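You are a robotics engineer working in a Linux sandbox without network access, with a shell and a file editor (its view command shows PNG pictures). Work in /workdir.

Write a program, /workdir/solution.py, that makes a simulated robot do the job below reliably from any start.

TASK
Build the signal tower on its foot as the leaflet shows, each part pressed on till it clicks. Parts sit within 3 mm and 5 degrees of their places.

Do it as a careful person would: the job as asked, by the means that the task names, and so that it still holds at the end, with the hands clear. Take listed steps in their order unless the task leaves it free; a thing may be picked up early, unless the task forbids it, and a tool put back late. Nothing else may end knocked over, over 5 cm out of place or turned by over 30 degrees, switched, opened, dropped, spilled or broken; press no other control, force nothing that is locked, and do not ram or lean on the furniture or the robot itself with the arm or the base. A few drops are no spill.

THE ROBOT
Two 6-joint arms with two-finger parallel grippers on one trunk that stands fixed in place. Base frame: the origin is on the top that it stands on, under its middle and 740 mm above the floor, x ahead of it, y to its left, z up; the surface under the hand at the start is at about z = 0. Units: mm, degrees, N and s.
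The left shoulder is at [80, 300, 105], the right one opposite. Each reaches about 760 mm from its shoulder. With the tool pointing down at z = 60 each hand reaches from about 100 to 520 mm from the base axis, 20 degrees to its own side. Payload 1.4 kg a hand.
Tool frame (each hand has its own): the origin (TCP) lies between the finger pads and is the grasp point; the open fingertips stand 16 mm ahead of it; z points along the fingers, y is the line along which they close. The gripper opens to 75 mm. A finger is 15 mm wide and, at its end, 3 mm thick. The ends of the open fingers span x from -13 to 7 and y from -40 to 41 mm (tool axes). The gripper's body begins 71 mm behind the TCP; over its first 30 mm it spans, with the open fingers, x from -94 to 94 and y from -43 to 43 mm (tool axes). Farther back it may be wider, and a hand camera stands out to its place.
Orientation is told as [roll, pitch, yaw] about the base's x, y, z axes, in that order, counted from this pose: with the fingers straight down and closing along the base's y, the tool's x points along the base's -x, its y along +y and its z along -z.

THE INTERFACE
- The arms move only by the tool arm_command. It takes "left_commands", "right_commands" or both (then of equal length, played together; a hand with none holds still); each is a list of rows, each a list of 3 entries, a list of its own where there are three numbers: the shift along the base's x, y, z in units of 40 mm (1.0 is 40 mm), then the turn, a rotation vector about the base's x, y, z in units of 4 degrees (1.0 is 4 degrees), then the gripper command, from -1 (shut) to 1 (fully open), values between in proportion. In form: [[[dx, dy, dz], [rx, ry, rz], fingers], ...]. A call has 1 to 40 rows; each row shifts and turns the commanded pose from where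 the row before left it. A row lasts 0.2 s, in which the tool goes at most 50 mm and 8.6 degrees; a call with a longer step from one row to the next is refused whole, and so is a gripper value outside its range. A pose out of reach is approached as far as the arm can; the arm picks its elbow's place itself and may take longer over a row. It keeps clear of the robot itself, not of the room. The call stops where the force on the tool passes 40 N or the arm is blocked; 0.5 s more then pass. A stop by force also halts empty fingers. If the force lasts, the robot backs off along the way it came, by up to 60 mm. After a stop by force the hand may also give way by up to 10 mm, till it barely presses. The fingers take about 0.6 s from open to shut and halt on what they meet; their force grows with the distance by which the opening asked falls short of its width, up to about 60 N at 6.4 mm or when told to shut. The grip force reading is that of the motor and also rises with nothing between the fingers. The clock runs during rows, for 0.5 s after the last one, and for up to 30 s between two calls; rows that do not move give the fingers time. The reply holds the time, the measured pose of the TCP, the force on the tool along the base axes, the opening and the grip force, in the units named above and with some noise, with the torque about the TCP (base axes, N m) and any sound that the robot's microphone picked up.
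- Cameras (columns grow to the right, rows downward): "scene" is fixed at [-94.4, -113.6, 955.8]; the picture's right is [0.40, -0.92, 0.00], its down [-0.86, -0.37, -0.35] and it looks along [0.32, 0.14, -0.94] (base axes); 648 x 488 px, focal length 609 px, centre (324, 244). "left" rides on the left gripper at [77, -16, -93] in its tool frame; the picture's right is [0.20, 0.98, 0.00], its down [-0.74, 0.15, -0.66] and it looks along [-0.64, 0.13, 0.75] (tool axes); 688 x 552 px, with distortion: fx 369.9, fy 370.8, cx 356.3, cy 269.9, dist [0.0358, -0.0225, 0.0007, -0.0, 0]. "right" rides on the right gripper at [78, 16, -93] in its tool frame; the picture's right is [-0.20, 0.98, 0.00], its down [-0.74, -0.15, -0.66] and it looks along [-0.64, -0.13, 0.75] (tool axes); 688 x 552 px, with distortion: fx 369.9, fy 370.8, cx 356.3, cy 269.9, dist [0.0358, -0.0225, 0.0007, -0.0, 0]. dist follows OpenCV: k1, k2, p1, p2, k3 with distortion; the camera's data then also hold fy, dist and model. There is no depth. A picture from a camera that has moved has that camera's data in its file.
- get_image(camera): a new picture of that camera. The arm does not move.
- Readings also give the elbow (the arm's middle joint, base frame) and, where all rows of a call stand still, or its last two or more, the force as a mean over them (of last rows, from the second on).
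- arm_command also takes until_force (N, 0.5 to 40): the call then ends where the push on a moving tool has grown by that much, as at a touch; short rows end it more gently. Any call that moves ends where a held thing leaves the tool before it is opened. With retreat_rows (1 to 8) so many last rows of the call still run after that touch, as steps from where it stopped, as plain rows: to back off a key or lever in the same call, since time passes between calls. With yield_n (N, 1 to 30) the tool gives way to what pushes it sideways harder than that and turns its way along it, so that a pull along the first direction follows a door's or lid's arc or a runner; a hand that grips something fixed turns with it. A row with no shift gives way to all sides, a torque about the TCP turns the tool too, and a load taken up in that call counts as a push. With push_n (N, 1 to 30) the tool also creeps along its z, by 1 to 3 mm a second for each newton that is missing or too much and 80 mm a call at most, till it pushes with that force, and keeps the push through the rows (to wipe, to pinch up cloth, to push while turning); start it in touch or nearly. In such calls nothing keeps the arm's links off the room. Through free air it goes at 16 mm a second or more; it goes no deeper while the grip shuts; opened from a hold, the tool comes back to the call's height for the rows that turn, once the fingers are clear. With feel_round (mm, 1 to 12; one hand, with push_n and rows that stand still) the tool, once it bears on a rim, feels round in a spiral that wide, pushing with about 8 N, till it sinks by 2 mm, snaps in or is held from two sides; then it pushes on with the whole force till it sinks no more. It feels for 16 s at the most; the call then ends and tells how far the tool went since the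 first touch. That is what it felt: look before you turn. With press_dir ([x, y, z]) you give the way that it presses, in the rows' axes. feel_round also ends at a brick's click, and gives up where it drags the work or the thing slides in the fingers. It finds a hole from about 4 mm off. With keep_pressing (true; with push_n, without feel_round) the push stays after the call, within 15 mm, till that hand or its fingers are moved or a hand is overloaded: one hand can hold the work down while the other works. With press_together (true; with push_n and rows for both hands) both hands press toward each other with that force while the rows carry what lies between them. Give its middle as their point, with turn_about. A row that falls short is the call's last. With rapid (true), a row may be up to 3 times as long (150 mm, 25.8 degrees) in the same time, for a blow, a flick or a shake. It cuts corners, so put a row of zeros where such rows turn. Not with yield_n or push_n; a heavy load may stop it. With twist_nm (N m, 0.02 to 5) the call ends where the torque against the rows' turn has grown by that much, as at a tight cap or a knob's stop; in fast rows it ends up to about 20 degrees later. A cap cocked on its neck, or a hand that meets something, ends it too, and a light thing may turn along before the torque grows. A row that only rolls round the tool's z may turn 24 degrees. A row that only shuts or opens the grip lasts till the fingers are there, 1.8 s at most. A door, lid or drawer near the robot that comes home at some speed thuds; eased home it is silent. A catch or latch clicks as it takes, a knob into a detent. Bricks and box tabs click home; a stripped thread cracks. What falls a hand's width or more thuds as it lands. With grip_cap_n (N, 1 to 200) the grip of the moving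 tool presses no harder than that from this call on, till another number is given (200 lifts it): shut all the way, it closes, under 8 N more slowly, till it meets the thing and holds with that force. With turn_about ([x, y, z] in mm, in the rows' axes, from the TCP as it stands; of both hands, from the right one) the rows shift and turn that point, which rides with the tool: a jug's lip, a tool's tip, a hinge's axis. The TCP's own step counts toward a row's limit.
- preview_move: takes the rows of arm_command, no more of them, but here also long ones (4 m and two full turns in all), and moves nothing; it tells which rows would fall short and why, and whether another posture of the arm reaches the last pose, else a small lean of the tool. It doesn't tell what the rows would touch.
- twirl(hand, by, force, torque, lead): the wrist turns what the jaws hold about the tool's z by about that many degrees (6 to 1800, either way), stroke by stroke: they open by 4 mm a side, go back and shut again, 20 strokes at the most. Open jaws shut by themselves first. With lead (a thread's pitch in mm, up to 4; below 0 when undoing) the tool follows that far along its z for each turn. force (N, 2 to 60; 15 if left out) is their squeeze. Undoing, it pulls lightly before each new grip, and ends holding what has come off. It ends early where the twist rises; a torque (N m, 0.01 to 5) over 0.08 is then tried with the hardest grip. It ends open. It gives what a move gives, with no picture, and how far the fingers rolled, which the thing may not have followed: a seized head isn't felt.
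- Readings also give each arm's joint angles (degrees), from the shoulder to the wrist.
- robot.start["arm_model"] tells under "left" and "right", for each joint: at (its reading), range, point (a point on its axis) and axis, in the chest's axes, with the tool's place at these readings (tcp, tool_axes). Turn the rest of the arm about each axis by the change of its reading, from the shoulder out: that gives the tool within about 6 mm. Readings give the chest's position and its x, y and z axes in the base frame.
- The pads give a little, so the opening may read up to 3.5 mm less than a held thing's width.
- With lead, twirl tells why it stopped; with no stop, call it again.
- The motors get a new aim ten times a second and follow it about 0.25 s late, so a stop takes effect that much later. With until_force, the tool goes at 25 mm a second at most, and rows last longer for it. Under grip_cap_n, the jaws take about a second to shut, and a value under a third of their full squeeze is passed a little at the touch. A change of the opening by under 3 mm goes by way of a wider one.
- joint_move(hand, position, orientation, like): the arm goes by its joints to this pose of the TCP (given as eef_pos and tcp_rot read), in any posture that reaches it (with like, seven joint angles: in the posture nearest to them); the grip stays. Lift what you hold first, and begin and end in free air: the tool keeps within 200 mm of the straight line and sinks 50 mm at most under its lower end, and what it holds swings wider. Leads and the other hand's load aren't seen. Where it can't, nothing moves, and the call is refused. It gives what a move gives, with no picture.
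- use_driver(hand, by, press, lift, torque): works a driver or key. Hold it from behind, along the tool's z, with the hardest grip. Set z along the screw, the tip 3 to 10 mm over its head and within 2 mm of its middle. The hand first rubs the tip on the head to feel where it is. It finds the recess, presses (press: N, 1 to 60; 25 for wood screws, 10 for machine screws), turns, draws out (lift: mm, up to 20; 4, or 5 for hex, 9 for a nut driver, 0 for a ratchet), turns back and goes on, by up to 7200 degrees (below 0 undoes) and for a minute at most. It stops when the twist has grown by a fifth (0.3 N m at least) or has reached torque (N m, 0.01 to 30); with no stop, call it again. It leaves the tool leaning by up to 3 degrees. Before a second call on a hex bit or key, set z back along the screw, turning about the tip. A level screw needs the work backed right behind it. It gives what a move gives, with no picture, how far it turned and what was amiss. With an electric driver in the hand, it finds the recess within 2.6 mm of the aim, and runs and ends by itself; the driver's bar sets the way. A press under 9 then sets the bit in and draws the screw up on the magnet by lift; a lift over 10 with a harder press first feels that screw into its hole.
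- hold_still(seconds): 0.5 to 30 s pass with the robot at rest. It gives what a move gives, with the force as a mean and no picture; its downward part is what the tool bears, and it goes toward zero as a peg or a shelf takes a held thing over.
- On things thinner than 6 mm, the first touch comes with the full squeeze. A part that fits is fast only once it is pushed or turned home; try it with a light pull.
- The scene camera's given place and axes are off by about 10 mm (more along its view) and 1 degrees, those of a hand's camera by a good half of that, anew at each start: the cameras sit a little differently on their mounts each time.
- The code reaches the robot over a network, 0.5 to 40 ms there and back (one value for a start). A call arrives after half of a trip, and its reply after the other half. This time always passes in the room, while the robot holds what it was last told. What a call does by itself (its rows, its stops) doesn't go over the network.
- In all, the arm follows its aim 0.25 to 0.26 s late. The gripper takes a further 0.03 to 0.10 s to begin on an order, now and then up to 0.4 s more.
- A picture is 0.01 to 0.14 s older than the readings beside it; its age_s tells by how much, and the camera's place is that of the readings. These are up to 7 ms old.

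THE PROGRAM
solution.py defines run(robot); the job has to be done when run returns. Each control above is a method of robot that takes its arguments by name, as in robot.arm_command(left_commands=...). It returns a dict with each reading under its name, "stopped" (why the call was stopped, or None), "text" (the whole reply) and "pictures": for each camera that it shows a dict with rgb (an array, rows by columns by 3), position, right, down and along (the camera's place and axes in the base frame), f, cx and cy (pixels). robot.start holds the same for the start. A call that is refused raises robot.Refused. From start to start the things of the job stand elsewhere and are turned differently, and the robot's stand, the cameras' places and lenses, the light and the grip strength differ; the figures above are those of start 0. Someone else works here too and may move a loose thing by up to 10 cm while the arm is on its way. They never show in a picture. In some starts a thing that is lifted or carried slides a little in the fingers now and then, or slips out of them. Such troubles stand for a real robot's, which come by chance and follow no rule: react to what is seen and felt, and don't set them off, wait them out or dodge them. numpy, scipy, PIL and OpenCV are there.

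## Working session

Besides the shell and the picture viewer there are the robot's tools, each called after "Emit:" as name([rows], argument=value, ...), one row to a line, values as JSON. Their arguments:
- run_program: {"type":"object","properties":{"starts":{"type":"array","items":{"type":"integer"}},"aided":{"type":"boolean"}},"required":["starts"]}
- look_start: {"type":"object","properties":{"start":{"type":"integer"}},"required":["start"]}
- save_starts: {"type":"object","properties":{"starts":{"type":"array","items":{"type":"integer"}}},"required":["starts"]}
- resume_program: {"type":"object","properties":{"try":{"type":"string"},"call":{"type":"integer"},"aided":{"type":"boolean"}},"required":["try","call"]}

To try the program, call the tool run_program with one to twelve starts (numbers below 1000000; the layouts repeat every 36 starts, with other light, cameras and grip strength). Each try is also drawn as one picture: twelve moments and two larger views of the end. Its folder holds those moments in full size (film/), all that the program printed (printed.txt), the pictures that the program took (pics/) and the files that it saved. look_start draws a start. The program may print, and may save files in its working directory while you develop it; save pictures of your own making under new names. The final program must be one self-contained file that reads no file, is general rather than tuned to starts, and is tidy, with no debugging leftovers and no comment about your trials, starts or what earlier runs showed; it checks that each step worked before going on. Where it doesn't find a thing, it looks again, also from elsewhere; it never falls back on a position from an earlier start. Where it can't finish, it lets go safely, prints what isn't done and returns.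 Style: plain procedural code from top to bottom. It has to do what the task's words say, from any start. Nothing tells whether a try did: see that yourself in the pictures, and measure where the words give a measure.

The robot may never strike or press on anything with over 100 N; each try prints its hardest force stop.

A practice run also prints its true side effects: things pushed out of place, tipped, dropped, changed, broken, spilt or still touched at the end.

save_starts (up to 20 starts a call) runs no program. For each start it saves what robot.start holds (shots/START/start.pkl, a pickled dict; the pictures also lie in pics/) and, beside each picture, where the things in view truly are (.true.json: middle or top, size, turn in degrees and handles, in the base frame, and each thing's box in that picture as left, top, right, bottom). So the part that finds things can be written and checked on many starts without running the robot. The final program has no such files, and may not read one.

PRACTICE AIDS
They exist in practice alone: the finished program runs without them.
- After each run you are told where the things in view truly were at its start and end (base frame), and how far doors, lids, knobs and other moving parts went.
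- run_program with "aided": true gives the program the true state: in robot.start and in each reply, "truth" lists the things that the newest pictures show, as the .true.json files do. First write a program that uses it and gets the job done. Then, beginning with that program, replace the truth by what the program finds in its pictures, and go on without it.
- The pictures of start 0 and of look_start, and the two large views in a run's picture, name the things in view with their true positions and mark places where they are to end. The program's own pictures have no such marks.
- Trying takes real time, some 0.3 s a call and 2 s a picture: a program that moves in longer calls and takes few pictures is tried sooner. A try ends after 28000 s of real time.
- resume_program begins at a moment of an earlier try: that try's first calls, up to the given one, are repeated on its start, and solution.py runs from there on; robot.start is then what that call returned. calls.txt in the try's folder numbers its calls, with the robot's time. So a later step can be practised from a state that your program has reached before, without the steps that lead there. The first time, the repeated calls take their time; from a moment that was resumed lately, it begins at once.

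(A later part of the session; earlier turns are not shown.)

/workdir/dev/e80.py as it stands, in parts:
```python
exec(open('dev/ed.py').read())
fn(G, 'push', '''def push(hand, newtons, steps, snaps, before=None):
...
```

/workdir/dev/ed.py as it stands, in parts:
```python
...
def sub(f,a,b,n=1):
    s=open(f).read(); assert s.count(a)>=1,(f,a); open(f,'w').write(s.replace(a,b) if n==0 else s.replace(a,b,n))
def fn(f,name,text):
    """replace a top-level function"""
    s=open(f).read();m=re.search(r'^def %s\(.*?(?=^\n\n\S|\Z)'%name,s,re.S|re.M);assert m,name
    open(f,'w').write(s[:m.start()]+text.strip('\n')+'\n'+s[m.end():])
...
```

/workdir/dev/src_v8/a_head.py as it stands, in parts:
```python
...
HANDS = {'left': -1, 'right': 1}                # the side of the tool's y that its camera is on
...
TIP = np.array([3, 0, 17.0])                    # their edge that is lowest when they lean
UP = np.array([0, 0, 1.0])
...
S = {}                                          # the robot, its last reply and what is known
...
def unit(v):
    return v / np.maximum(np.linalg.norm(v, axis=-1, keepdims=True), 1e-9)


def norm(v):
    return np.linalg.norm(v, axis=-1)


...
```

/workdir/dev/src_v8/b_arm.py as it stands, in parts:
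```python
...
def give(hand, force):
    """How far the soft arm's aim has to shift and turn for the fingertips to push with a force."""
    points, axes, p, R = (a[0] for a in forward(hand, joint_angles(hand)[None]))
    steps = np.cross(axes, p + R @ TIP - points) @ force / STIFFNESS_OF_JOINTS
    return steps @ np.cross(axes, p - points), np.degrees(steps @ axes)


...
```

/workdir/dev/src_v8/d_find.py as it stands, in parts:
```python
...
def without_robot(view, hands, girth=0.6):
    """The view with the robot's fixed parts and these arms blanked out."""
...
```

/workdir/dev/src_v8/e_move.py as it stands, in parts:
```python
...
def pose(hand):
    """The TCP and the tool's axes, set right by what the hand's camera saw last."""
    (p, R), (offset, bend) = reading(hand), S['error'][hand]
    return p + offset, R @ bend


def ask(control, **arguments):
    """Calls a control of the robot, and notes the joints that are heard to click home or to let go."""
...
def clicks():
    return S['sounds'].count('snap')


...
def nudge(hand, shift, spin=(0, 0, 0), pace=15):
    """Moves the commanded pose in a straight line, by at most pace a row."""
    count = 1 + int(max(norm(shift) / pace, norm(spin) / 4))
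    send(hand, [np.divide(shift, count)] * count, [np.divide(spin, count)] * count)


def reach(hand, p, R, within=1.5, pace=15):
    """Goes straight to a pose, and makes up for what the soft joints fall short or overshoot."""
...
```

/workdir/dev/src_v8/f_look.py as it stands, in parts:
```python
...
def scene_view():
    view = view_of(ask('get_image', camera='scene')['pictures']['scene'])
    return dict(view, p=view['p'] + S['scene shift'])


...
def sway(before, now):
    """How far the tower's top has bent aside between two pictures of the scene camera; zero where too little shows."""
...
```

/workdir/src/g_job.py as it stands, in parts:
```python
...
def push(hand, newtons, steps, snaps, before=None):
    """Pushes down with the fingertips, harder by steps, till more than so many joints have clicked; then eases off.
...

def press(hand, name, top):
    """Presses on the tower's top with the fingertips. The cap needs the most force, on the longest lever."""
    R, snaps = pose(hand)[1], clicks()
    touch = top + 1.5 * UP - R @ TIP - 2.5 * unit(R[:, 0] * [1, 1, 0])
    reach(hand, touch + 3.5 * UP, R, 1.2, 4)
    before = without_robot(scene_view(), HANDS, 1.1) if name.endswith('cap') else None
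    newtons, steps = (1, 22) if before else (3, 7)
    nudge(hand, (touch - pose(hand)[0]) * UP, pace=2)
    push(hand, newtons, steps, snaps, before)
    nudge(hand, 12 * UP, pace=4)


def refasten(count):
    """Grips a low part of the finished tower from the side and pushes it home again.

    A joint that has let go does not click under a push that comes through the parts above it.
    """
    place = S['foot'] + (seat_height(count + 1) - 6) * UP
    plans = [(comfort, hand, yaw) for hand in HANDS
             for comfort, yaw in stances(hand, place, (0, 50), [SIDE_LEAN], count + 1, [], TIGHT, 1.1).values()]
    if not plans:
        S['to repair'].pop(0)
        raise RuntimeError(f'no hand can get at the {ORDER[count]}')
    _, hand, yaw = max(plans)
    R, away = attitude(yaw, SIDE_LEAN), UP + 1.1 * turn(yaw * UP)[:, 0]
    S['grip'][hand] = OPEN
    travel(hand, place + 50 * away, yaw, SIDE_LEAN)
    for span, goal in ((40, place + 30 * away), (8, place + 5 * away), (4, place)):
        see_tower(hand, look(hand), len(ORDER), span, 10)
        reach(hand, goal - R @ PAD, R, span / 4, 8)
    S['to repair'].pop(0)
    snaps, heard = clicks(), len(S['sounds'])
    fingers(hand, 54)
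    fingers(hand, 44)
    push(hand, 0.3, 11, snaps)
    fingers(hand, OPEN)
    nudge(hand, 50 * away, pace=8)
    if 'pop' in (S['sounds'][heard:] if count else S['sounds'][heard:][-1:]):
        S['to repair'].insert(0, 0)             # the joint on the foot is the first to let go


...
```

```bash
cd /workdir && for x in "252 355 362" "252 369 374" "264 378 384" "264 391 409" "272 376 383" "272 393 403" "287 396 401" "287 408 414"; do set -- $x; echo "== $1"; W=140 dev/lg 061_start$1 $2 $3 'pic |held|PRINT|STEP|FASTEN|SEE_TOP|locate' ; done
```

```text
== 252
[355]    mv r 2 [-5.0,4.6,-4.7] > [240.2,-40.8,52.2] [-9.1,53.4,-65.4] F [2.2,0.3,-0.9] g 74.8
[356]    mv r 1 [0.6,-0.4,0.6] > [240.9,-41.3,52.3] [-9.3,53.4,-65.7] F [-0.4,-0.2,0.2] g 74.8
[357]    mv r 3 [0.0,0.0,0.0] > [240.6,-41.0,52.3] [-9.3,53.4,-65.6] F [1.0,0.3,-0.6] g 53.8
[358]    mv r 3 [0.0,0.0,0.0] > [241.0,-40.8,52.5] [-9.1,53.3,-65.4] F [0.3,-0.5,0.0] g 48.4
[358] PUSH right 0.3 11 9
[359]    mv r 1 [0.1,-0.4,-1.0] > [241.2,-40.9,52.2] [-9.1,53.3,-65.5] F [-1.0,0.1,0.3] g 48.4
[360]    mv r 1 [0.1,-0.4,-1.0] > [241.6,-41.2,52.0] [-9.4,53.4,-65.9] F [-2.1,0.9,2.0] g 48.4 heard: snap
[361]    mv r 4 [-0.2,0.7,6.0] > [242.0,-41.6,53.1] [-9.1,52.7,-65.5] F [1.2,3.5,-2.0] g 48.7 heard: pop
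[361] PRINT [361] heard: pop
[362]    mv r 3 [0.0,0.0,0.0] > [241.1,-41.8,54.4] [-9.5,53.2,-65.8] F [-0.7,0.4,-1.7] g 74.5
== 252
[369]    pic right
[369]   locate (4, 1.5) share 0.69 10.6 d [0.5,-0.2,-0.3] tilt [-0.0,-0.1]
[369]   tower err [0.9,3.1,2.0] bend [-1.0,-0.7,-6.0] 
[370]    mv r 2 [-1.8,4.5,-6.9] > [240.4,-42.0,53.1] [-9.8,53.2,-73.6] F [0.6,-0.8,1.3] g 74.5
[371]    mv r 3 [0.0,0.0,0.0] > [240.6,-41.9,52.9] [-10.0,53.2,-73.8] F [-2.9,-0.2,0.6] g 53.5
[372]    mv r 3 [0.0,0.0,0.0] > [240.2,-41.6,52.9] [-9.8,53.2,-73.6] F [0.3,-2.9,-0.2] g 48.7 heard: snap
[372] PUSH right 0.3 11 10
[373]    mv r 4 [0.0,0.0,6.0] > [240.7,-42.2,54.9] [-9.5,52.5,-73.2] F [-0.1,0.4,-4.4] g 48.7 heard: pop
[373] PRINT [373] heard: pop
[374]    mv r 3 [0.0,0.0,0.0] > [241.3,-42.0,56.8] [-9.5,53.0,-73.2] F [-1.0,-0.6,-0.6] g 74.8
== 264
[378]    mv l 1 [-3.1,-2.7,-5.9] > [236.0,-72.0,60.3] [-5.1,56.0,43.6] F [-0.6,0.1,1.6] g 75.0
[379]    mv l 1 [0.5,0.9,-0.3] > [235.8,-71.6,58.9] [-4.8,56.0,43.9] F [2.5,-0.8,0.0] g 75.0
[380]    mv l 1 [0.7,0.6,0.7] > [237.0,-70.4,59.3] [-4.5,56.0,44.3] F [-1.3,0.3,0.3] g 75.0
[381]    mv l 3 [0.0,0.0,0.0] > [237.2,-70.3,59.3] [-4.3,56.0,44.5] F [-2.2,1.5,0.6] g 54.0
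[382]    mv l 3 [0.0,0.0,0.0] > [237.6,-71.0,59.6] [-4.5,56.1,44.4] F [2.6,-2.0,0.7] g 48.5 heard: snap
[382] PUSH left 0.3 11 9
[383]    mv l 4 [0.0,0.0,6.0] > [238.1,-70.6,60.8] [-4.4,55.5,44.6] F [0.1,-2.2,-5.6] g 48.4 heard: pop
[383] PRINT [383] heard: pop
[384]    mv l 3 [0.0,0.0,0.0] > [237.1,-70.0,63.7] [-4.2,56.1,44.8] F [-0.3,-1.1,-0.8] g 75.0
== 264
[391]    mv r 5 [-6.2,27.5,-23.6] > [228.6,-95.8,58.0] [5.0,53.0,-70.6] F [-1.1,-0.1,0.7] g 75.0
[392]    pic right
[392]   locate (4, 1.5) share 0.69 10.2 d [0.9,-0.7,-1.8] tilt [-0.1,-0.5]
[392]   tower err [8.6,-2.3,4.5] bend [0.8,-0.3,2.6] 
[393]    mv r 2 [-0.8,6.2,-7.4] > [226.6,-89.1,50.7] [4.4,53.0,-71.4] F [-0.8,-0.5,1.0] g 75.0
[394]    mv r 1 [0.8,-0.4,-0.1] > [227.5,-89.3,49.4] [4.0,53.0,-71.8] F [-1.1,-0.5,0.4] g 75.0
[395]    mv r 3 [0.0,0.0,0.0] > [227.9,-89.1,49.2] [3.9,53.1,-71.9] F [1.9,0.6,-0.7] g 54.0
[396]    mv r 3 [0.0,0.0,0.0] > [228.7,-89.5,49.2] [3.8,53.2,-72.2] F [-2.3,0.7,1.8] g 48.5
[396] PUSH right 0.3 11 10
[397]    mv r 1 [0.0,-0.4,-1.0] > [228.4,-89.2,49.5] [3.8,53.0,-71.9] F [3.0,-0.6,-0.1] g 48.5
[398]    mv r 1 [0.1,-0.4,-1.0] > [228.5,-89.3,49.1] [3.7,53.1,-72.0] F [-0.5,-0.5,2.8] g 48.5
[399]    mv r 1 [0.0,-0.4,-1.0] > [228.3,-89.3,49.1] [3.8,53.1,-71.8] F [0.8,-0.9,2.1] g 48.5
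[400]    mv r 1 [0.1,-0.4,-1.0] > [227.8,-88.7,49.3] [3.6,52.9,-71.8] F [-1.3,-0.9,0.3] g 48.5
[401]    mv r 1 [0.1,-0.4,-1.0] > [228.2,-89.2,49.0] [3.7,53.0,-71.9] F [-3.3,0.7,3.7] g 48.5
[402]    mv r 1 [0.1,-0.4,-1.0] > [227.6,-88.7,49.2] [3.7,52.9,-71.7] F [1.9,-0.9,0.0] g 48.5
[403]    mv r 1 [0.1,-0.4,-1.0] > [227.6,-88.8,49.2] [3.8,52.9,-71.9] F [1.2,-0.7,1.1] g 48.5
[404]    mv r 1 [0.1,-0.4,-1.0] > [228.3,-89.4,49.1] [3.8,52.9,-72.1] F [-1.7,2.0,0.8] g 48.5
[405]    mv r 1 [0.1,-0.4,-1.0] > [228.1,-89.2,48.7] [3.7,53.0,-72.0] F [-0.4,-0.6,3.6] g 48.5
[406]    mv r 1 [0.1,-0.4,-1.0] > [228.3,-89.6,48.0] [3.6,52.9,-72.0] F [-3.2,2.0,1.0] g 48.5
[407]    mv r 1 [0.0,-0.4,-1.0] > [228.4,-89.6,48.0] [3.6,52.9,-72.0] F [-2.2,1.4,2.8] g 48.5
[408]    mv r 6 [-0.6,4.1,9.4] > [228.0,-88.5,49.4] [4.0,53.2,-71.2] F [2.6,-1.3,0.4] g 48.5
[409]    mv r 3 [0.0,0.0,0.0] > [228.1,-88.8,49.2] [4.1,53.4,-71.2] F [1.8,-0.7,-0.9] g 75.0
== 272
[376]    mv l 3 [0.0,0.0,0.0] > [277.7,-27.1,50.9] [-6.1,51.4,57.1] F [-1.6,1.6,0.8] g 54.1
[377]    mv l 3 [0.0,0.0,0.0] > [277.7,-27.3,50.9] [-5.9,51.4,57.2] F [-1.5,3.5,1.7] g 48.5
[377] PUSH left 0.3 11 9
[378]    mv l 1 [0.2,0.4,-1.1] > [277.8,-27.2,50.6] [-5.8,51.6,57.3] F [-1.6,0.7,2.2] g 48.5
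[379]    mv l 1 [0.2,0.4,-1.1] > [277.5,-27.4,50.9] [-6.2,51.7,57.3] F [1.7,0.9,1.8] g 48.5
[380]    mv l 1 [0.1,0.4,-1.1] > [277.7,-27.3,50.6] [-5.8,51.5,57.5] F [-3.0,1.7,3.6] g 48.5
[381]    mv l 1 [0.1,0.4,-1.1] > [277.9,-26.7,50.4] [-6.0,51.7,57.2] F [-3.2,2.0,3.5] g 48.5 heard: snap
[382]    mv l 4 [-0.6,-1.5,6.0] > [277.7,-27.2,51.4] [-6.2,51.6,57.1] F [0.2,3.6,0.4] g 48.5 heard: pop
[382] PRINT [382] heard: pop
[383]    mv l 3 [0.0,0.0,0.0] > [277.3,-27.8,52.0] [-5.9,51.5,57.2] F [-1.2,0.8,-0.3] g 74.6
== 272
[393]    mv l 1 [0.4,-0.8,0.6] > [278.1,-27.8,50.1] [-5.7,50.8,50.0] F [-2.0,1.1,-0.6] g 74.6
[394]    mv l 1 [-0.3,0.6,0.0] > [278.4,-27.4,50.2] [-5.6,50.8,50.1] F [-0.1,0.4,0.2] g 74.6
[395]    mv l 3 [0.0,0.0,0.0] > [278.3,-27.7,49.9] [-5.8,50.9,49.9] F [-0.1,0.3,0.4] g 53.5
[396]    mv l 3 [0.0,0.0,0.0] > [278.2,-27.4,49.8] [-5.5,51.0,50.2] F [-1.9,1.1,0.6] g 48.5
[396] PUSH left 0.3 11 10
[397]    mv l 1 [0.2,0.4,-1.0] > [278.2,-27.3,49.9] [-5.6,51.0,50.1] F [0.1,0.3,1.2] g 48.5
[398]    mv l 1 [0.2,0.4,-1.0] > [278.3,-27.3,49.9] [-5.5,50.9,50.1] F [-1.2,0.8,0.6] g 48.5
[399]    mv l 1 [0.2,0.4,-1.0] > [278.6,-27.2,49.7] [-5.6,50.9,50.1] F [-3.2,1.2,-0.1] g 48.5
[400]    mv l 1 [0.2,0.4,-1.0] > [278.2,-27.3,49.8] [-5.6,50.9,50.0] F [-1.0,-0.6,1.0] g 48.5
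[401]    mv l 1 [0.2,0.4,-1.0] > [278.7,-27.0,49.5] [-5.5,50.9,50.1] F [-3.9,1.5,0.9] g 48.5
[402]    mv l 1 [0.2,0.4,-1.0] > [278.3,-27.5,49.6] [-5.5,50.7,50.2] F [1.9,0.5,1.9] g 48.5 heard: snap, pop
[402] PRINT [402] heard: snap, pop
[403]    mv l 4 [-1.1,-2.2,6.0] > [278.9,-27.3,49.9] [-5.4,51.0,50.3] F [-2.9,1.4,0.0] g 48.5
== 287
[396]    pic left
[396]   locate (4, 1.5) share 0.68 11.0 d [0.4,0.5,0.1] tilt [-0.1,0.2]
[396]   tower err [5.0,6.3,0.8] bend [-0.8,-0.8,-1.7] 
[397]    mv l 1 [-2.4,-4.8,-4.7] > [280.8,80.1,53.9] [-3.1,53.8,71.8] F [0.8,0.5,0.1] g 75.0
[398]    mv l 3 [0.0,0.0,0.0] > [280.3,80.2,53.9] [-2.9,53.8,72.0] F [-0.5,0.7,-0.1] g 54.0
[399]    mv l 3 [0.0,0.0,0.0] > [281.0,80.1,54.0] [-2.6,53.9,72.2] F [0.9,-0.2,0.5] g 48.8 heard: snap
[399] PUSH left 0.3 11 9
[400]    mv l 4 [0.0,0.0,6.0] > [281.5,80.8,54.8] [-2.6,53.2,72.3] F [2.0,-1.5,-5.5] g 48.8 heard: pop
[400] PRINT [400] heard: pop
[401]    mv l 3 [0.0,0.0,0.0] > [281.3,80.0,58.2] [-2.6,53.8,72.1] F [1.8,0.3,-0.8] g 74.9
== 287
[408]    pic left
[408]   locate (4, 1.5) share 0.68 11.1 d [0.2,0.4,0.1] tilt [-0.2,0.2]
[408]   tower err [5.0,6.4,0.6] bend [-0.8,-0.9,-1.7] 
[409]    mv l 1 [-2.7,-5.7,-4.3] > [280.3,80.2,53.1] [-3.0,53.8,71.9] F [1.9,0.3,0.3] g 74.9
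[410]    mv l 1 [0.6,0.0,0.9] > [280.8,80.4,53.7] [-3.1,53.8,71.8] F [-1.9,0.8,-1.0] g 74.9
[411]    mv l 3 [0.0,0.0,0.0] > [281.6,80.4,54.6] [-2.8,53.8,72.2] F [-1.4,0.9,0.5] g 54.0
[412]    mv l 3 [0.0,0.0,0.0] > [281.6,80.6,54.8] [-2.8,53.9,72.2] F [1.2,-0.7,-0.5] g 48.8 heard: snap
[412] PUSH left 0.3 11 10
[413]    mv l 4 [0.0,0.0,6.0] > [281.7,81.3,57.2] [-2.6,53.3,72.5] F [1.2,-1.0,-3.6] g 48.8 heard: pop
[413] PRINT [413] heard: pop
[414]    mv l 3 [0.0,0.0,0.0] > [281.3,81.2,59.4] [-2.2,53.7,72.6] F [1.9,0.3,-1.4] g 74.9
```

```bash
cd /workdir && for x in "264 47 62" "266 18 42" "266 72 84"; do set -- $x; echo "== $1"; W=190 dev/lg 061_start$1 $2 $3 'pic |held|PRINT \[|STEP|locate|PARK' ; done
```

```text
== 264
[47]    mv l 2 [-0.2,0.0,-1.5] > [232.1,-84.8,81.1] [-2.4,-9.2,-64.8] F [0.2,-1.2,0.4] g 0.0
[48]    mv l 2 [0.0,0.0,-2.7] > [231.9,-84.2,77.4] [-2.4,-8.9,-64.8] F [1.9,-3.9,3.3] g 0.0
[48] PUSH left 3 7 0 None
[49]    mv l 1 [0.3,0.3,-1.8] > [232.4,-83.9,76.9] [-2.4,-9.1,-64.7] F [0.4,-4.1,3.3] g 0.0 heard: snap
[50]    mv l 4 [-0.3,-0.3,6.0] > [232.1,-85.1,81.8] [-2.4,-9.3,-64.8] F [0.2,1.6,-1.3] g 0.0
[51]    mv l 4 [0.0,0.0,12.0] > [233.1,-85.4,94.7] [-2.4,-9.6,-64.7] F [-2.0,3.4,-1.0] g 0.0
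[51] STEP built 1 snaps 1 pops 0
[51] SEARCH ['green lamp']
[52]    pic scene
[52] PICK right green lamp -10.3 -10
[52] TRAVEL right [140.1,-244.6,68.0] -10.3 -10
[52] PARK left
[53]    mv l 20 [24.2,457.2,95.3] > [257.9,373.0,187.6] [-0.1,-19.9,20.0] F [1.2,0.4,1.5] g 0.0
[54]    mv r 7 [-129.9,60.1,-103.8] > [142.9,-239.2,85.7] [-0.8,9.4,-9.8] F [0.3,0.0,0.8] g 75.0
[55]    pic right
[55]   locate (36, 6) share 0.85 11.8 d [-3.5,-2.7,-2.3] tilt [-0.2,-1.0]
[55]   locate (16, 6) share 0.71 9.3 d [-0.4,0.3,-11.3] tilt [0.4,-1.0]
[55]   locate (16, 6) share 0.68 9.0 d [-0.7,0.6,-19.7] tilt [0.9,-1.3]
[55]   locate (16, 6) share 0.83 9.8 d [-0.1,0.1,-9.8] tilt [-0.1,-0.8]
[55]   locate (16, 6) share 0.90 7.9 d [0.2,-0.1,0.1] tilt [0.8,-0.3]
[55]   see_part green lamp [136.3,-248.8,0.0] err [-0.1,-6.6,0.9] bend [0.4,0.6,0.5]
[56]    mv r 1 [-4.5,-3.4,0.0] > [140.1,-239.9,85.3] [-0.1,9.2,-10.4] F [-0.7,1.5,0.8] g 75.0 right hand out of reach, approached as far as the arm can: row 1 (row 1: the arm would meet the 
[56] PRINT [56] right hand out of reach, approached as far as the arm can: row 1 (row 1: the arm would meet the robot's body; short by 3.0 mm and 1.0 degrees)
[56] PRINT the right arm stopped: out of reach
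[56] BACK_OFF
[57]    mv r 3 [0.0,0.0,0.0] > [140.1,-240.4,85.1] [-0.2,9.4,-10.3] F [-0.8,0.3,0.3] g 75.0
[58]    mv r 6 [0.0,0.0,50.0] > [139.9,-240.5,90.8] [-0.2,9.5,-10.2] F [-0.2,0.2,-1.6] g 75.0 right hand out of reach, approached as far as the arm can: row 2 (row 2: the arm would meet the 
[58] PRINT [58] right hand out of reach, approached as far as the arm can: row 2 (row 2: the arm would meet the robot's body; short by 9.0 mm and 0.0 degrees)
[58] STEP built 1 snaps 1 pops 0
[58] SEARCH ['green lamp']
[59]    pic scene
[59] PICK right green lamp -3.7 -20
[59] TRAVEL right [136.3,-248.8,68.0] -3.7 -20
[59] PARK left
[60]    mv r 3 [1.4,-2.1,-7.3] > [141.8,-242.2,82.7] [0.5,19.0,-3.5] F [-1.4,0.3,-1.1] g 75.0
[61]    pic right
[61]   locate (36, 6) share 0.90 12.4 d [-0.9,0.2,-0.8] tilt [0.2,-0.2]
[61]   locate (16, 6) share 0.79 10.4 d [0.6,0.2,-12.0] tilt [-1.2,-0.6]
[61]   locate (16, 6) share 0.75 9.9 d [1.2,-0.7,-20.5] tilt [-1.9,1.0]
[61]   locate (16, 6) share 0.90 10.9 d [0.0,-0.0,-9.6] tilt [-0.1,-0.0]
[61]   locate (16, 6) share 0.97 7.4 d [-0.2,0.1,1.6] tilt [-1.4,0.7]
[61]   see_part green lamp [135.7,-249.0,0.0] err [-0.1,-6.6,1.7] bend [0.6,0.4,0.6]
[62]    mv r 2 [-1.1,-0.6,-20.0] > [139.7,-243.9,64.9] [0.5,19.8,-3.0] F [-2.2,-0.4,0.6] g 75.0
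== 266
[18]    pic left
[18]   locate (6, 2) share 0.89 12.6 d [1.2,0.9,0.5] tilt [-0.1,0.2]
[18]   see_part black base [261.2,-120.6,0.0] err [-1.9,11.4,-7.3] bend [-0.2,1.4,0.0]
[19]    mv l 2 [0.3,-0.1,-25.8] > [258.7,-127.4,36.8] [-0.2,-21.7,-49.5] F [0.3,-2.0,1.3] g 75.1
[20]    pic left
[20]   locate (6, 2) share 0.87 12.1 d [-0.5,-0.4,-0.5] tilt [0.0,0.1]
[20]   see_part black base [260.6,-121.0,0.0] err [-1.9,11.4,-6.9] bend [-0.3,1.4,0.0]
[20] GRASP left black base [260.6,-121.0,0.0] 6.9
[21]    mv l 1 [-0.5,0.2,-7.4] > [257.7,-127.0,29.4] [-0.4,-21.1,-49.6] F [-0.7,1.9,0.8] g 75.1
[22]    mv l 3 [0.0,0.0,0.0] > [257.4,-127.0,29.2] [-0.6,-21.4,-49.8] F [-1.3,2.4,0.5] g 49.0
[23]    mv l 5 [0.0,0.0,68.0] > [257.8,-128.4,95.7] [-0.6,-21.2,-50.0] F [-0.5,3.7,-0.9] g 0.0 stopped in row 5 (left hand): the held thing left the tool; the commanded pose is now the measu
[23] PRINT [23] stopped in row 5 (left hand): the held thing left the tool; the commanded pose is now the measured one
[23] PRINT the black base slipped out of the fingers
[23] BACK_OFF
[24]    mv l 3 [0.0,0.0,0.0] > [257.9,-128.3,95.8] [-0.6,-21.2,-50.0] F [0.4,0.8,0.1] g 75.1
[25]    mv l 6 [0.0,0.0,50.0] > [257.9,-128.6,146.6] [-0.6,-21.4,-50.1] F [-2.6,5.0,-2.8] g 75.1
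[25] STEP built 0 snaps 0 pops 0
[25] SEARCH ['black base']
[26]    pic scene
[26] TRAVEL right [200.0,-160.0,125.0] 45.0 10
[26] PARK left
[27]    mv l 21 [-0.6,500.4,43.4] > [258.9,372.1,187.8] [0.2,-19.8,20.1] F [-0.6,0.6,0.6] g 75.1
[28]    mv r 8 [-74.8,146.9,-45.8] > [196.4,-151.2,144.3] [0.9,-11.4,44.6] F [1.3,-0.3,2.3] g 75.1
[29]    pic scene
[30]    pic right
[30] PICK left green lamp -110.3 40
[30] TRAVEL left [153.3,-245.6,68.0] -110.3 40
[30] PARK right
[31]    mv r 8 [73.6,-148.8,45.7] > [268.0,-299.5,191.8] [0.4,-20.1,-0.1] F [0.1,-0.2,0.0] g 75.1
[32]    mv l 28 [-99.8,-618.1,-100.7] > [157.0,-245.3,88.9] [-0.5,-41.3,-110.6] F [-1.5,5.9,-2.0] g 75.1
[33]    pic left
[33]   locate (36, 6) share 0.83 11.4 d [-0.3,-10.9,6.4] tilt [-2.5,2.3]
[33]   locate (16, 6) share 0.60 8.1 d [0.6,-0.1,-11.8] tilt [-2.4,2.1]
[33]   locate (16, 6) share 0.53 7.0 d [0.6,-0.5,-20.0] tilt [-2.1,2.0]
[33]   locate (16, 6) share 0.69 8.6 d [0.5,0.2,-9.8] tilt [-2.4,2.0]
[33]   locate (16, 6) share 0.77 6.8 d [0.2,0.6,0.6] tilt [-1.9,0.6]
[33]   see_part green lamp [149.7,-253.4,0.0] err [-1.9,11.4,-12.6] bend [2.1,2.7,-2.0]
[34]    mv l 1 [-1.3,-8.6,0.0] > [155.7,-254.4,87.7] [3.6,-42.8,-112.5] F [-0.9,4.1,-0.9] g 75.1
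[35]    mv l 1 [0.0,0.5,-14.7] > [155.8,-254.1,74.9] [4.1,-42.7,-112.8] F [1.4,-4.9,1.8] g 75.1
[36]    pic left
[36]   locate (6, 2) share 0.88 11.1 d [0.6,0.0,1.0] tilt [-0.1,-0.0]
[36]   see_part green lamp [150.2,-253.4,0.0] err [-1.9,11.4,-13.6] bend [2.2,2.7,-2.1]
[37]    mv l 3 [0.3,0.2,-38.4] > [155.8,-252.8,52.1] [4.3,-42.8,-113.2] F [0.7,-0.5,1.5] g 75.1 left hand out of reach, approached as far as the arm can: row 3 (row 3: the arm would meet the
[37] PRINT [37] left hand out of reach, approached as far as the arm can: row 3 (row 3: the arm would meet the other arm; short by 13.0 mm and 0.0 degrees)
[37] PRINT the left arm stopped: out of reach
[37] BACK_OFF
[38]    mv l 3 [0.0,0.0,0.0] > [156.2,-252.8,51.0] [4.2,-42.7,-113.2] F [-0.8,1.6,1.0] g 75.1
[39]    mv l 6 [0.0,0.0,50.0] > [156.0,-254.5,97.6] [4.3,-42.8,-113.4] F [0.8,0.3,-2.5] g 75.1
[39] STEP built 0 snaps 0 pops 0
[39] SEARCH ['black base']
[40]    pic scene
[40] PICK right black base 40.3 20
[40] TRAVEL right [254.7,-134.9,68.0] 40.3 20
[40] PARK left
[41]    mv l 29 [101.3,626.3,92.4] > [259.0,371.5,190.8] [0.0,-19.8,19.5] F [1.0,0.5,1.6] g 75.1
[42]    mv r 8 [-20.0,172.2,-104.7] > [248.8,-129.5,85.6] [0.8,-21.5,40.1] F [-0.9,-1.0,-0.9] g 75.1
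== 266
[72]    mv r 4 [0.0,0.0,12.0] > [228.2,-17.0,91.5] [0.9,-21.8,57.0] F [0.8,0.0,-1.8] g 0.0
[72] STEP built 1 snaps 1 pops 0
[72] SEARCH ['green lamp']
[73]    pic scene
[73] PICK left green lamp -110.3 40
[73] TRAVEL left [152.8,-245.8,68.0] -110.3 40
[73] PARK right
[74]    mv r 12 [41.8,-283.0,98.5] > [271.7,-298.8,191.5] [0.1,-20.1,0.2] F [2.4,0.4,0.7] g 0.0
[75]    mv l 28 [-99.8,-617.8,-97.0] > [157.3,-244.5,95.0] [3.8,-42.3,-113.1] F [-1.0,4.5,-1.4] g 75.1
[76]    pic left
[76]   locate (36, 6) share 0.87 12.0 d [-2.8,-7.3,-0.4] tilt [-0.0,-0.1]
[76]   locate (16, 6) share 0.64 8.7 d [0.0,-0.0,-12.0] tilt [-0.1,-0.1]
[76]   locate (16, 6) share 0.59 7.6 d [-0.2,-0.3,-20.3] tilt [0.1,0.0]
[76]   locate (16, 6) share 0.74 9.2 d [0.1,0.1,-10.0] tilt [-0.1,-0.1]
[76]   locate (16, 6) share 0.83 7.1 d [-0.1,-0.6,-0.1] tilt [0.1,0.5]
[76]   see_part green lamp [149.9,-253.2,0.0] err [-1.9,11.4,-13.2] bend [2.2,2.5,-2.1]
[77]    mv l 1 [-1.4,-9.1,0.0] > [155.5,-256.0,97.0] [4.2,-42.8,-113.2] F [0.1,-0.5,0.6] g 75.1
[78]    mv l 2 [0.4,2.4,-23.4] > [155.2,-252.3,70.9] [3.8,-42.4,-112.9] F [1.3,-3.1,0.9] g 75.1
[79]    mv l 2 [0.5,-0.9,1.9] > [156.2,-253.8,73.0] [4.0,-42.7,-113.0] F [-1.5,4.2,-0.7] g 75.1
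[80]    pic left
[80]   locate (6, 2) share 0.85 10.9 d [1.5,-0.5,0.6] tilt [0.1,0.1]
[80]   see_part green lamp [151.6,-253.6,0.0] err [-1.9,11.4,-13.8] bend [2.1,2.6,-2.0]
[81]    mv l 3 [1.4,-0.2,-36.3] > [156.5,-252.4,53.8] [3.6,-42.1,-112.6] F [-1.0,-0.1,1.5] g 75.1 left hand out of reach, approached as far as the arm can: row 3 (row 3: the arm would meet t
[81] PRINT [81] left hand out of reach, approached as far as the arm can: row 3 (row 3: the arm would meet the other arm; short by 12.0 mm and 0.0 degrees)
[81] PRINT the left arm stopped: out of reach
[81] BACK_OFF
[82]    mv l 3 [0.0,0.0,0.0] > [156.5,-252.4,53.6] [3.5,-42.1,-112.6] F [-0.4,-0.2,0.5] g 75.1
[83]    mv l 6 [0.0,0.0,50.0] > [156.8,-253.7,97.9] [3.8,-42.4,-112.8] F [-0.2,0.5,-0.2] g 75.1
[83] STEP built 1 snaps 1 pops 0
[83] SEARCH ['green lamp']
[84]    pic scene
[84] PICK right green lamp -18.1 -10
[84] TRAVEL right [151.6,-253.6,68.0] -18.1 -10
[84] PARK left
```

```bash
cd /workdir && cat > dev/e81.py <<'EOF'
exec(open('dev/ed.py').read())
fn(G, 'push', '''def push(hand, snaps, lift, before=None):
    """Pushes down with the fingertips, harder by steps, till more than so many joints have clicked; then eases off.

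    A push from the side would open the joints below. So the aim goes just the way that the arm yields,
    and with a picture from before the touch it is steered against the tower's sway.
    """
    (start, R), shift, spin = pose(hand), np.zeros(3), np.zeros(3)
    newtons, steps = (1, 22) if before else (2 / give(hand, UP)[0][2], 13)
    for _ in range(steps):
        if before:                              # a call for a picture tells no sounds, so all must be at rest by then
            S['reply'] = ask('hold_still', seconds=0.5)
        if clicks() > snaps or norm((pose(hand)[0] - start)[:2]) > 8 or S['reply'][hand + '_force'][2] > 17:
            break
        aside = np.clip(R[:, 2] * [0.3, 0.3, 0] - 0.7 * sway(before, scene_view()), -0.6, 0.6) if before else 0
        step, roll = give(hand, aside - newtons * UP)
        nudge(hand, step, roll, 4)
        shift, spin = shift + step, spin + roll
    nudge(hand, np.r_[(pose(hand)[0] - start)[:2], max(-1.5, lift + shift[2])] - shift, -spin, 2)
''')
fn(G, 'press', '''def press(hand, name, top):
    """Presses on the tower's top with the fingertips. The cap needs the most force, on the longest lever."""
    R, snaps = pose(hand)[1], clicks()
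    touch = top + 2 * UP - R @ TIP - 3 * unit(R[:, 0] * [1, 1, 0])
    reach(hand, touch + 3 * UP, R, 1.2, 4)
    before = without_robot(scene_view(), HANDS, 1.1) if name.endswith('cap') else None
    nudge(hand, (touch - pose(hand)[0]) * UP, pace=2)
    push(hand, snaps, 6, before)
    nudge(hand, 12 * UP, pace=4)
''')
sub(G, "push(hand, 0.3, 11, snaps)", "push(hand, snaps, 0)")
EOF
python3 dev/e81.py && python3 dev/build.py && rm -rf dev/src_v9 && cp -r src dev/src_v9 && cat src/d_find.py
```

```text
# ---------------------------------------------------------------- finding the things

USUAL_EDGES = dict(base=0.65, lamp=0.48, lens=0.6, buzzer=0.45, cap=0.72)   # of a part in full view
HUES = dict(red=(2, -1, -1), yellow=(1.3, 0.7, -2), green=(-1.6, 1.9, -0.3))


def ring_maps(view, xs, ys):
    """For each kind, how well its main edges fit at each place of a grid on the table."""
    step = xs[1] - xs[0]
    dx, dy = np.meshgrid(*[np.arange(-16, 17) * step] * 2, indexing='ij')
    angle, maps = 2 * np.arctan2(dy, dx), {}

    def ring(r, z):
        if (r, z) not in maps:
            uv = project(view, np.stack(np.meshgrid(xs, ys, z, indexing='ij'), -1)[:, :, 0])
            gx, gy = np.gradient(cv2.GaussianBlur(sample(view['image'], uv), (0, 0), 0.6), axis=(0, 1))
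            scale = in_sight(view, uv) / ((gx * gx + gy * gy).sum(2) + 0.03 ** 2)
            kernel = np.exp(-0.5 * ((np.hypot(dx, dy) - r) / 1.5) ** 2)
            fields = (gx * gx - gy * gy).sum(2) * scale, (2 * gx * gy).sum(2) * scale
            maps[r, z] = sum(cv2.filter2D(field, -1, kernel * wave(angle) / kernel.sum())
                             for field, wave in zip(fields, (np.cos, np.sin)))
        return maps[r, z]

    return {kind: (ring(25, 0) + ring(25, KINDS[kind]['solids'][0][2]) + ring(20, top)) / 3
            for kind, top in (('base', 27), ('lamp', 15), ('lens', 35), ('cap', 15))}


def above(value, limit, width):
    """A soft test of value > limit, from 0 to 1."""
    return np.clip(0.5 + (value - limit) / (2 * width), 0, 1)


def judge(view, kind, p, sure=False):
    """How well the colours suit each part of this kind standing at p (sure: it is of this kind): name -> 0 to 1."""
    eye, top, height = view['p'] - p, KINDS[kind]['solids'][0][2], KINDS[kind]['height']

    def colours(*rings, near_side=False):
        P = np.vstack([circle(r, z)[:, :3] for r, z in rings])
        if near_side:
            P = P[unit(P[:, :2]) @ unit(eye[:2]) > 0.2]
        uv = project(view, P + p)
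        return sample(view['image'], uv)[in_sight(view, uv)]

    table = colours((35, 0), (41, 0), near_side=True)
    skin = np.vstack([colours((22.5, top), (18, top + 4)), colours((25, top / 3), (25, top / 1.5), near_side=True)])
    middle, band = colours((3, height - 1)), colours((10, height - 1))
    if min(len(table), len(skin), len(middle), len(band)) < 5:
        return {}
    table, skin, middle, band = (c - np.median(table, 0) for c in (table, skin, middle, band))
    light, middle_light, band_light = (np.median(c.mean(1)) for c in (skin, middle, band))
    if kind == 'base':
        return {'black base': above(-light, 0.3, 0.1) * above(0.25, np.ptp(np.median(skin, 0)), 0.08)
                * above(band_light - light, 0.2, 0.1)}
    if kind in ('buzzer', 'cap'):
        red, _, blue = np.median(band, 0)
        grey = above(0.16, np.ptp(np.median(band, 0)), 0.05) * above(0.14, np.median(np.abs(table)), 0.05)
        white = above(band_light + 2 * (red - blue), 0.11, 0.05)
        if kind == 'cap':
            return {'white cap': grey * white}
        return {'grey buzzer': grey * (1 - white) * above(0.03, light, 0.04) * above(band_light, -0.25, 0.08)}
    tint = np.median(skin[np.argsort(np.ptp(skin, axis=1))[-len(skin) // 3:]], 0)
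    vivid = np.ptp(tint)
    filled = above(np.ptp(np.median(middle, 0)) / (vivid + 0.05), 0.45, 0.15) * above(middle_light - light, -0.1, 0.1)
    hue = max(HUES, key=lambda colour: unit(np.array(HUES[colour])) @ tint)
    if kind == 'lamp':
        return {hue + ' lamp': max(sure, filled) * above(np.ptp(np.median(skin, 0)), 0.2, 0.08)}
    hollow = max(sure, (1 - filled) * above(-middle_light, 0.2, 0.1))
    glare = 0.8 * above(light, 0, 0.1) * above(0.2, vivid, 0.05)        # hides the colour of a lens
    return {colour + ' lens': hollow * max(glare, (colour == hue) * above(vivid, 0.12, 0.08)) for colour in HUES}


def find_parts(view, low, high):
    """The upright parts that a view shows between two corners of the table: name -> (score, place)."""
    xs, ys = np.arange(low[0], high[0], 2.0), np.arange(low[1], high[1], 2.0)
    grid = np.stack(np.meshgrid(xs, ys, 0, indexing='ij'), -1)[:, :, 0]
    maps = ring_maps(view, xs, ys)
    maps['buzzer'] = maps['base']
    peaks, readings, found = np.max(list(maps.values()), 0), [], {}
    for _ in range(16):
        if peaks.max() < 0.3:
            break
        distance = norm(grid - grid.reshape(-1, 3)[peaks.argmax()])
        peaks[distance < 48] = 0
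        for kind, scores in maps.items():
            p = grid[distance < 30][scores[distance < 30].argmax()]
            p = refine(view, KINDS[kind], p, np.eye(3), (p, np.eye(3)), (10, 10, 1, 0.3, 0.3, 1), 3.0)['p']
            uv, normal = edge_pixels(view, outline(KINDS[kind], view['p'] - p, 2.0) + np.r_[p, 0, 0, 0])
            reach = max(1, 0.7 * view['f'][0] / norm(p - view['p']))
            edges = edge_scores(view, view['image'], uv, normal, reach).mean() / USUAL_EDGES[kind]
            readings += [(suits * edges, name, p * [1, 1, 0]) for name, suits in judge(view, kind, p).items()]
    for score, name, p in sorted(readings, key=lambda reading: -reading[0]):
        if score > 0.55 and name not in found and all(norm(p - other) > 48 for _, other in found.values()):
            found[name] = score, p
    return found


def board_corners(board):
    """The corners of a leaflet's face; board is the middle of its front edge (x, y) and its yaw."""
    depth, half, height = BOARD
    face = np.array([(0, -half, 0), (0, half, 0), (depth, half, height), (depth, -half, height)])
    return face @ turn(board[2] * UP).T + [board[0], board[1], 0]


def find_board(view, y_low, y_high):
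    """The best fit of a standing leaflet, by its edges and its warm paper: (score, board)."""
    shifts = np.array([(x, y, 0) for x in range(310, 560, 4) for y in range(y_low, y_high, 8)])
    best = (0, None)
    for yaw in range(-9, 10, 2):
        corners = board_corners((0, 0, yaw))
        E = polygon(corners, 24)
        inward = np.cross(unit(np.cross(corners[1] - corners[0], corners[3] - corners[0])), E[:, 3:])
        inner, outer = (project(view, E[:, :3] + s * inward + shifts[:, None]) for s in (6, -6))
        step = sample(view['image'], inner) - sample(view['image'], outer)
        votes = np.clip((step[..., 0] - step[..., 2]) / 0.08, -1, 1) + np.clip(step.mean(2) / 0.15, -0.3, 0.5)
        scores = (votes * in_sight(view, inner) * in_sight(view, outer)).mean(1)
        if scores.max() > best[0]:
            best = scores.max(), (*shifts[scores.argmax(), :2], yaw)
    return best


def without_robot(view, hands, girth=0.6):
    """The view with the robot's fixed parts and these arms blanked out."""
    for x, y in [(0, 0)] + [arm_base(hand) for hand in HANDS]:
        view = masked(view, np.vstack([circle(36, z, 8, x, y)[:, :3] for z in (0, 90)]))
    for hand in hands:
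        centres, radii = body(hand, joint_angles(hand)[None], S['reply'][hand + '_finger_gap'])
        for p, r in zip(centres[0], radii):
            depth = (p - view['p']) @ view['R'][2]
            if depth > 2 * r:
                radius = int(girth * r * view['f'][0] / depth)
                cv2.circle(view['mask'], project(view, p).astype(int).tolist(), radius, 1, -1)
    return view
```

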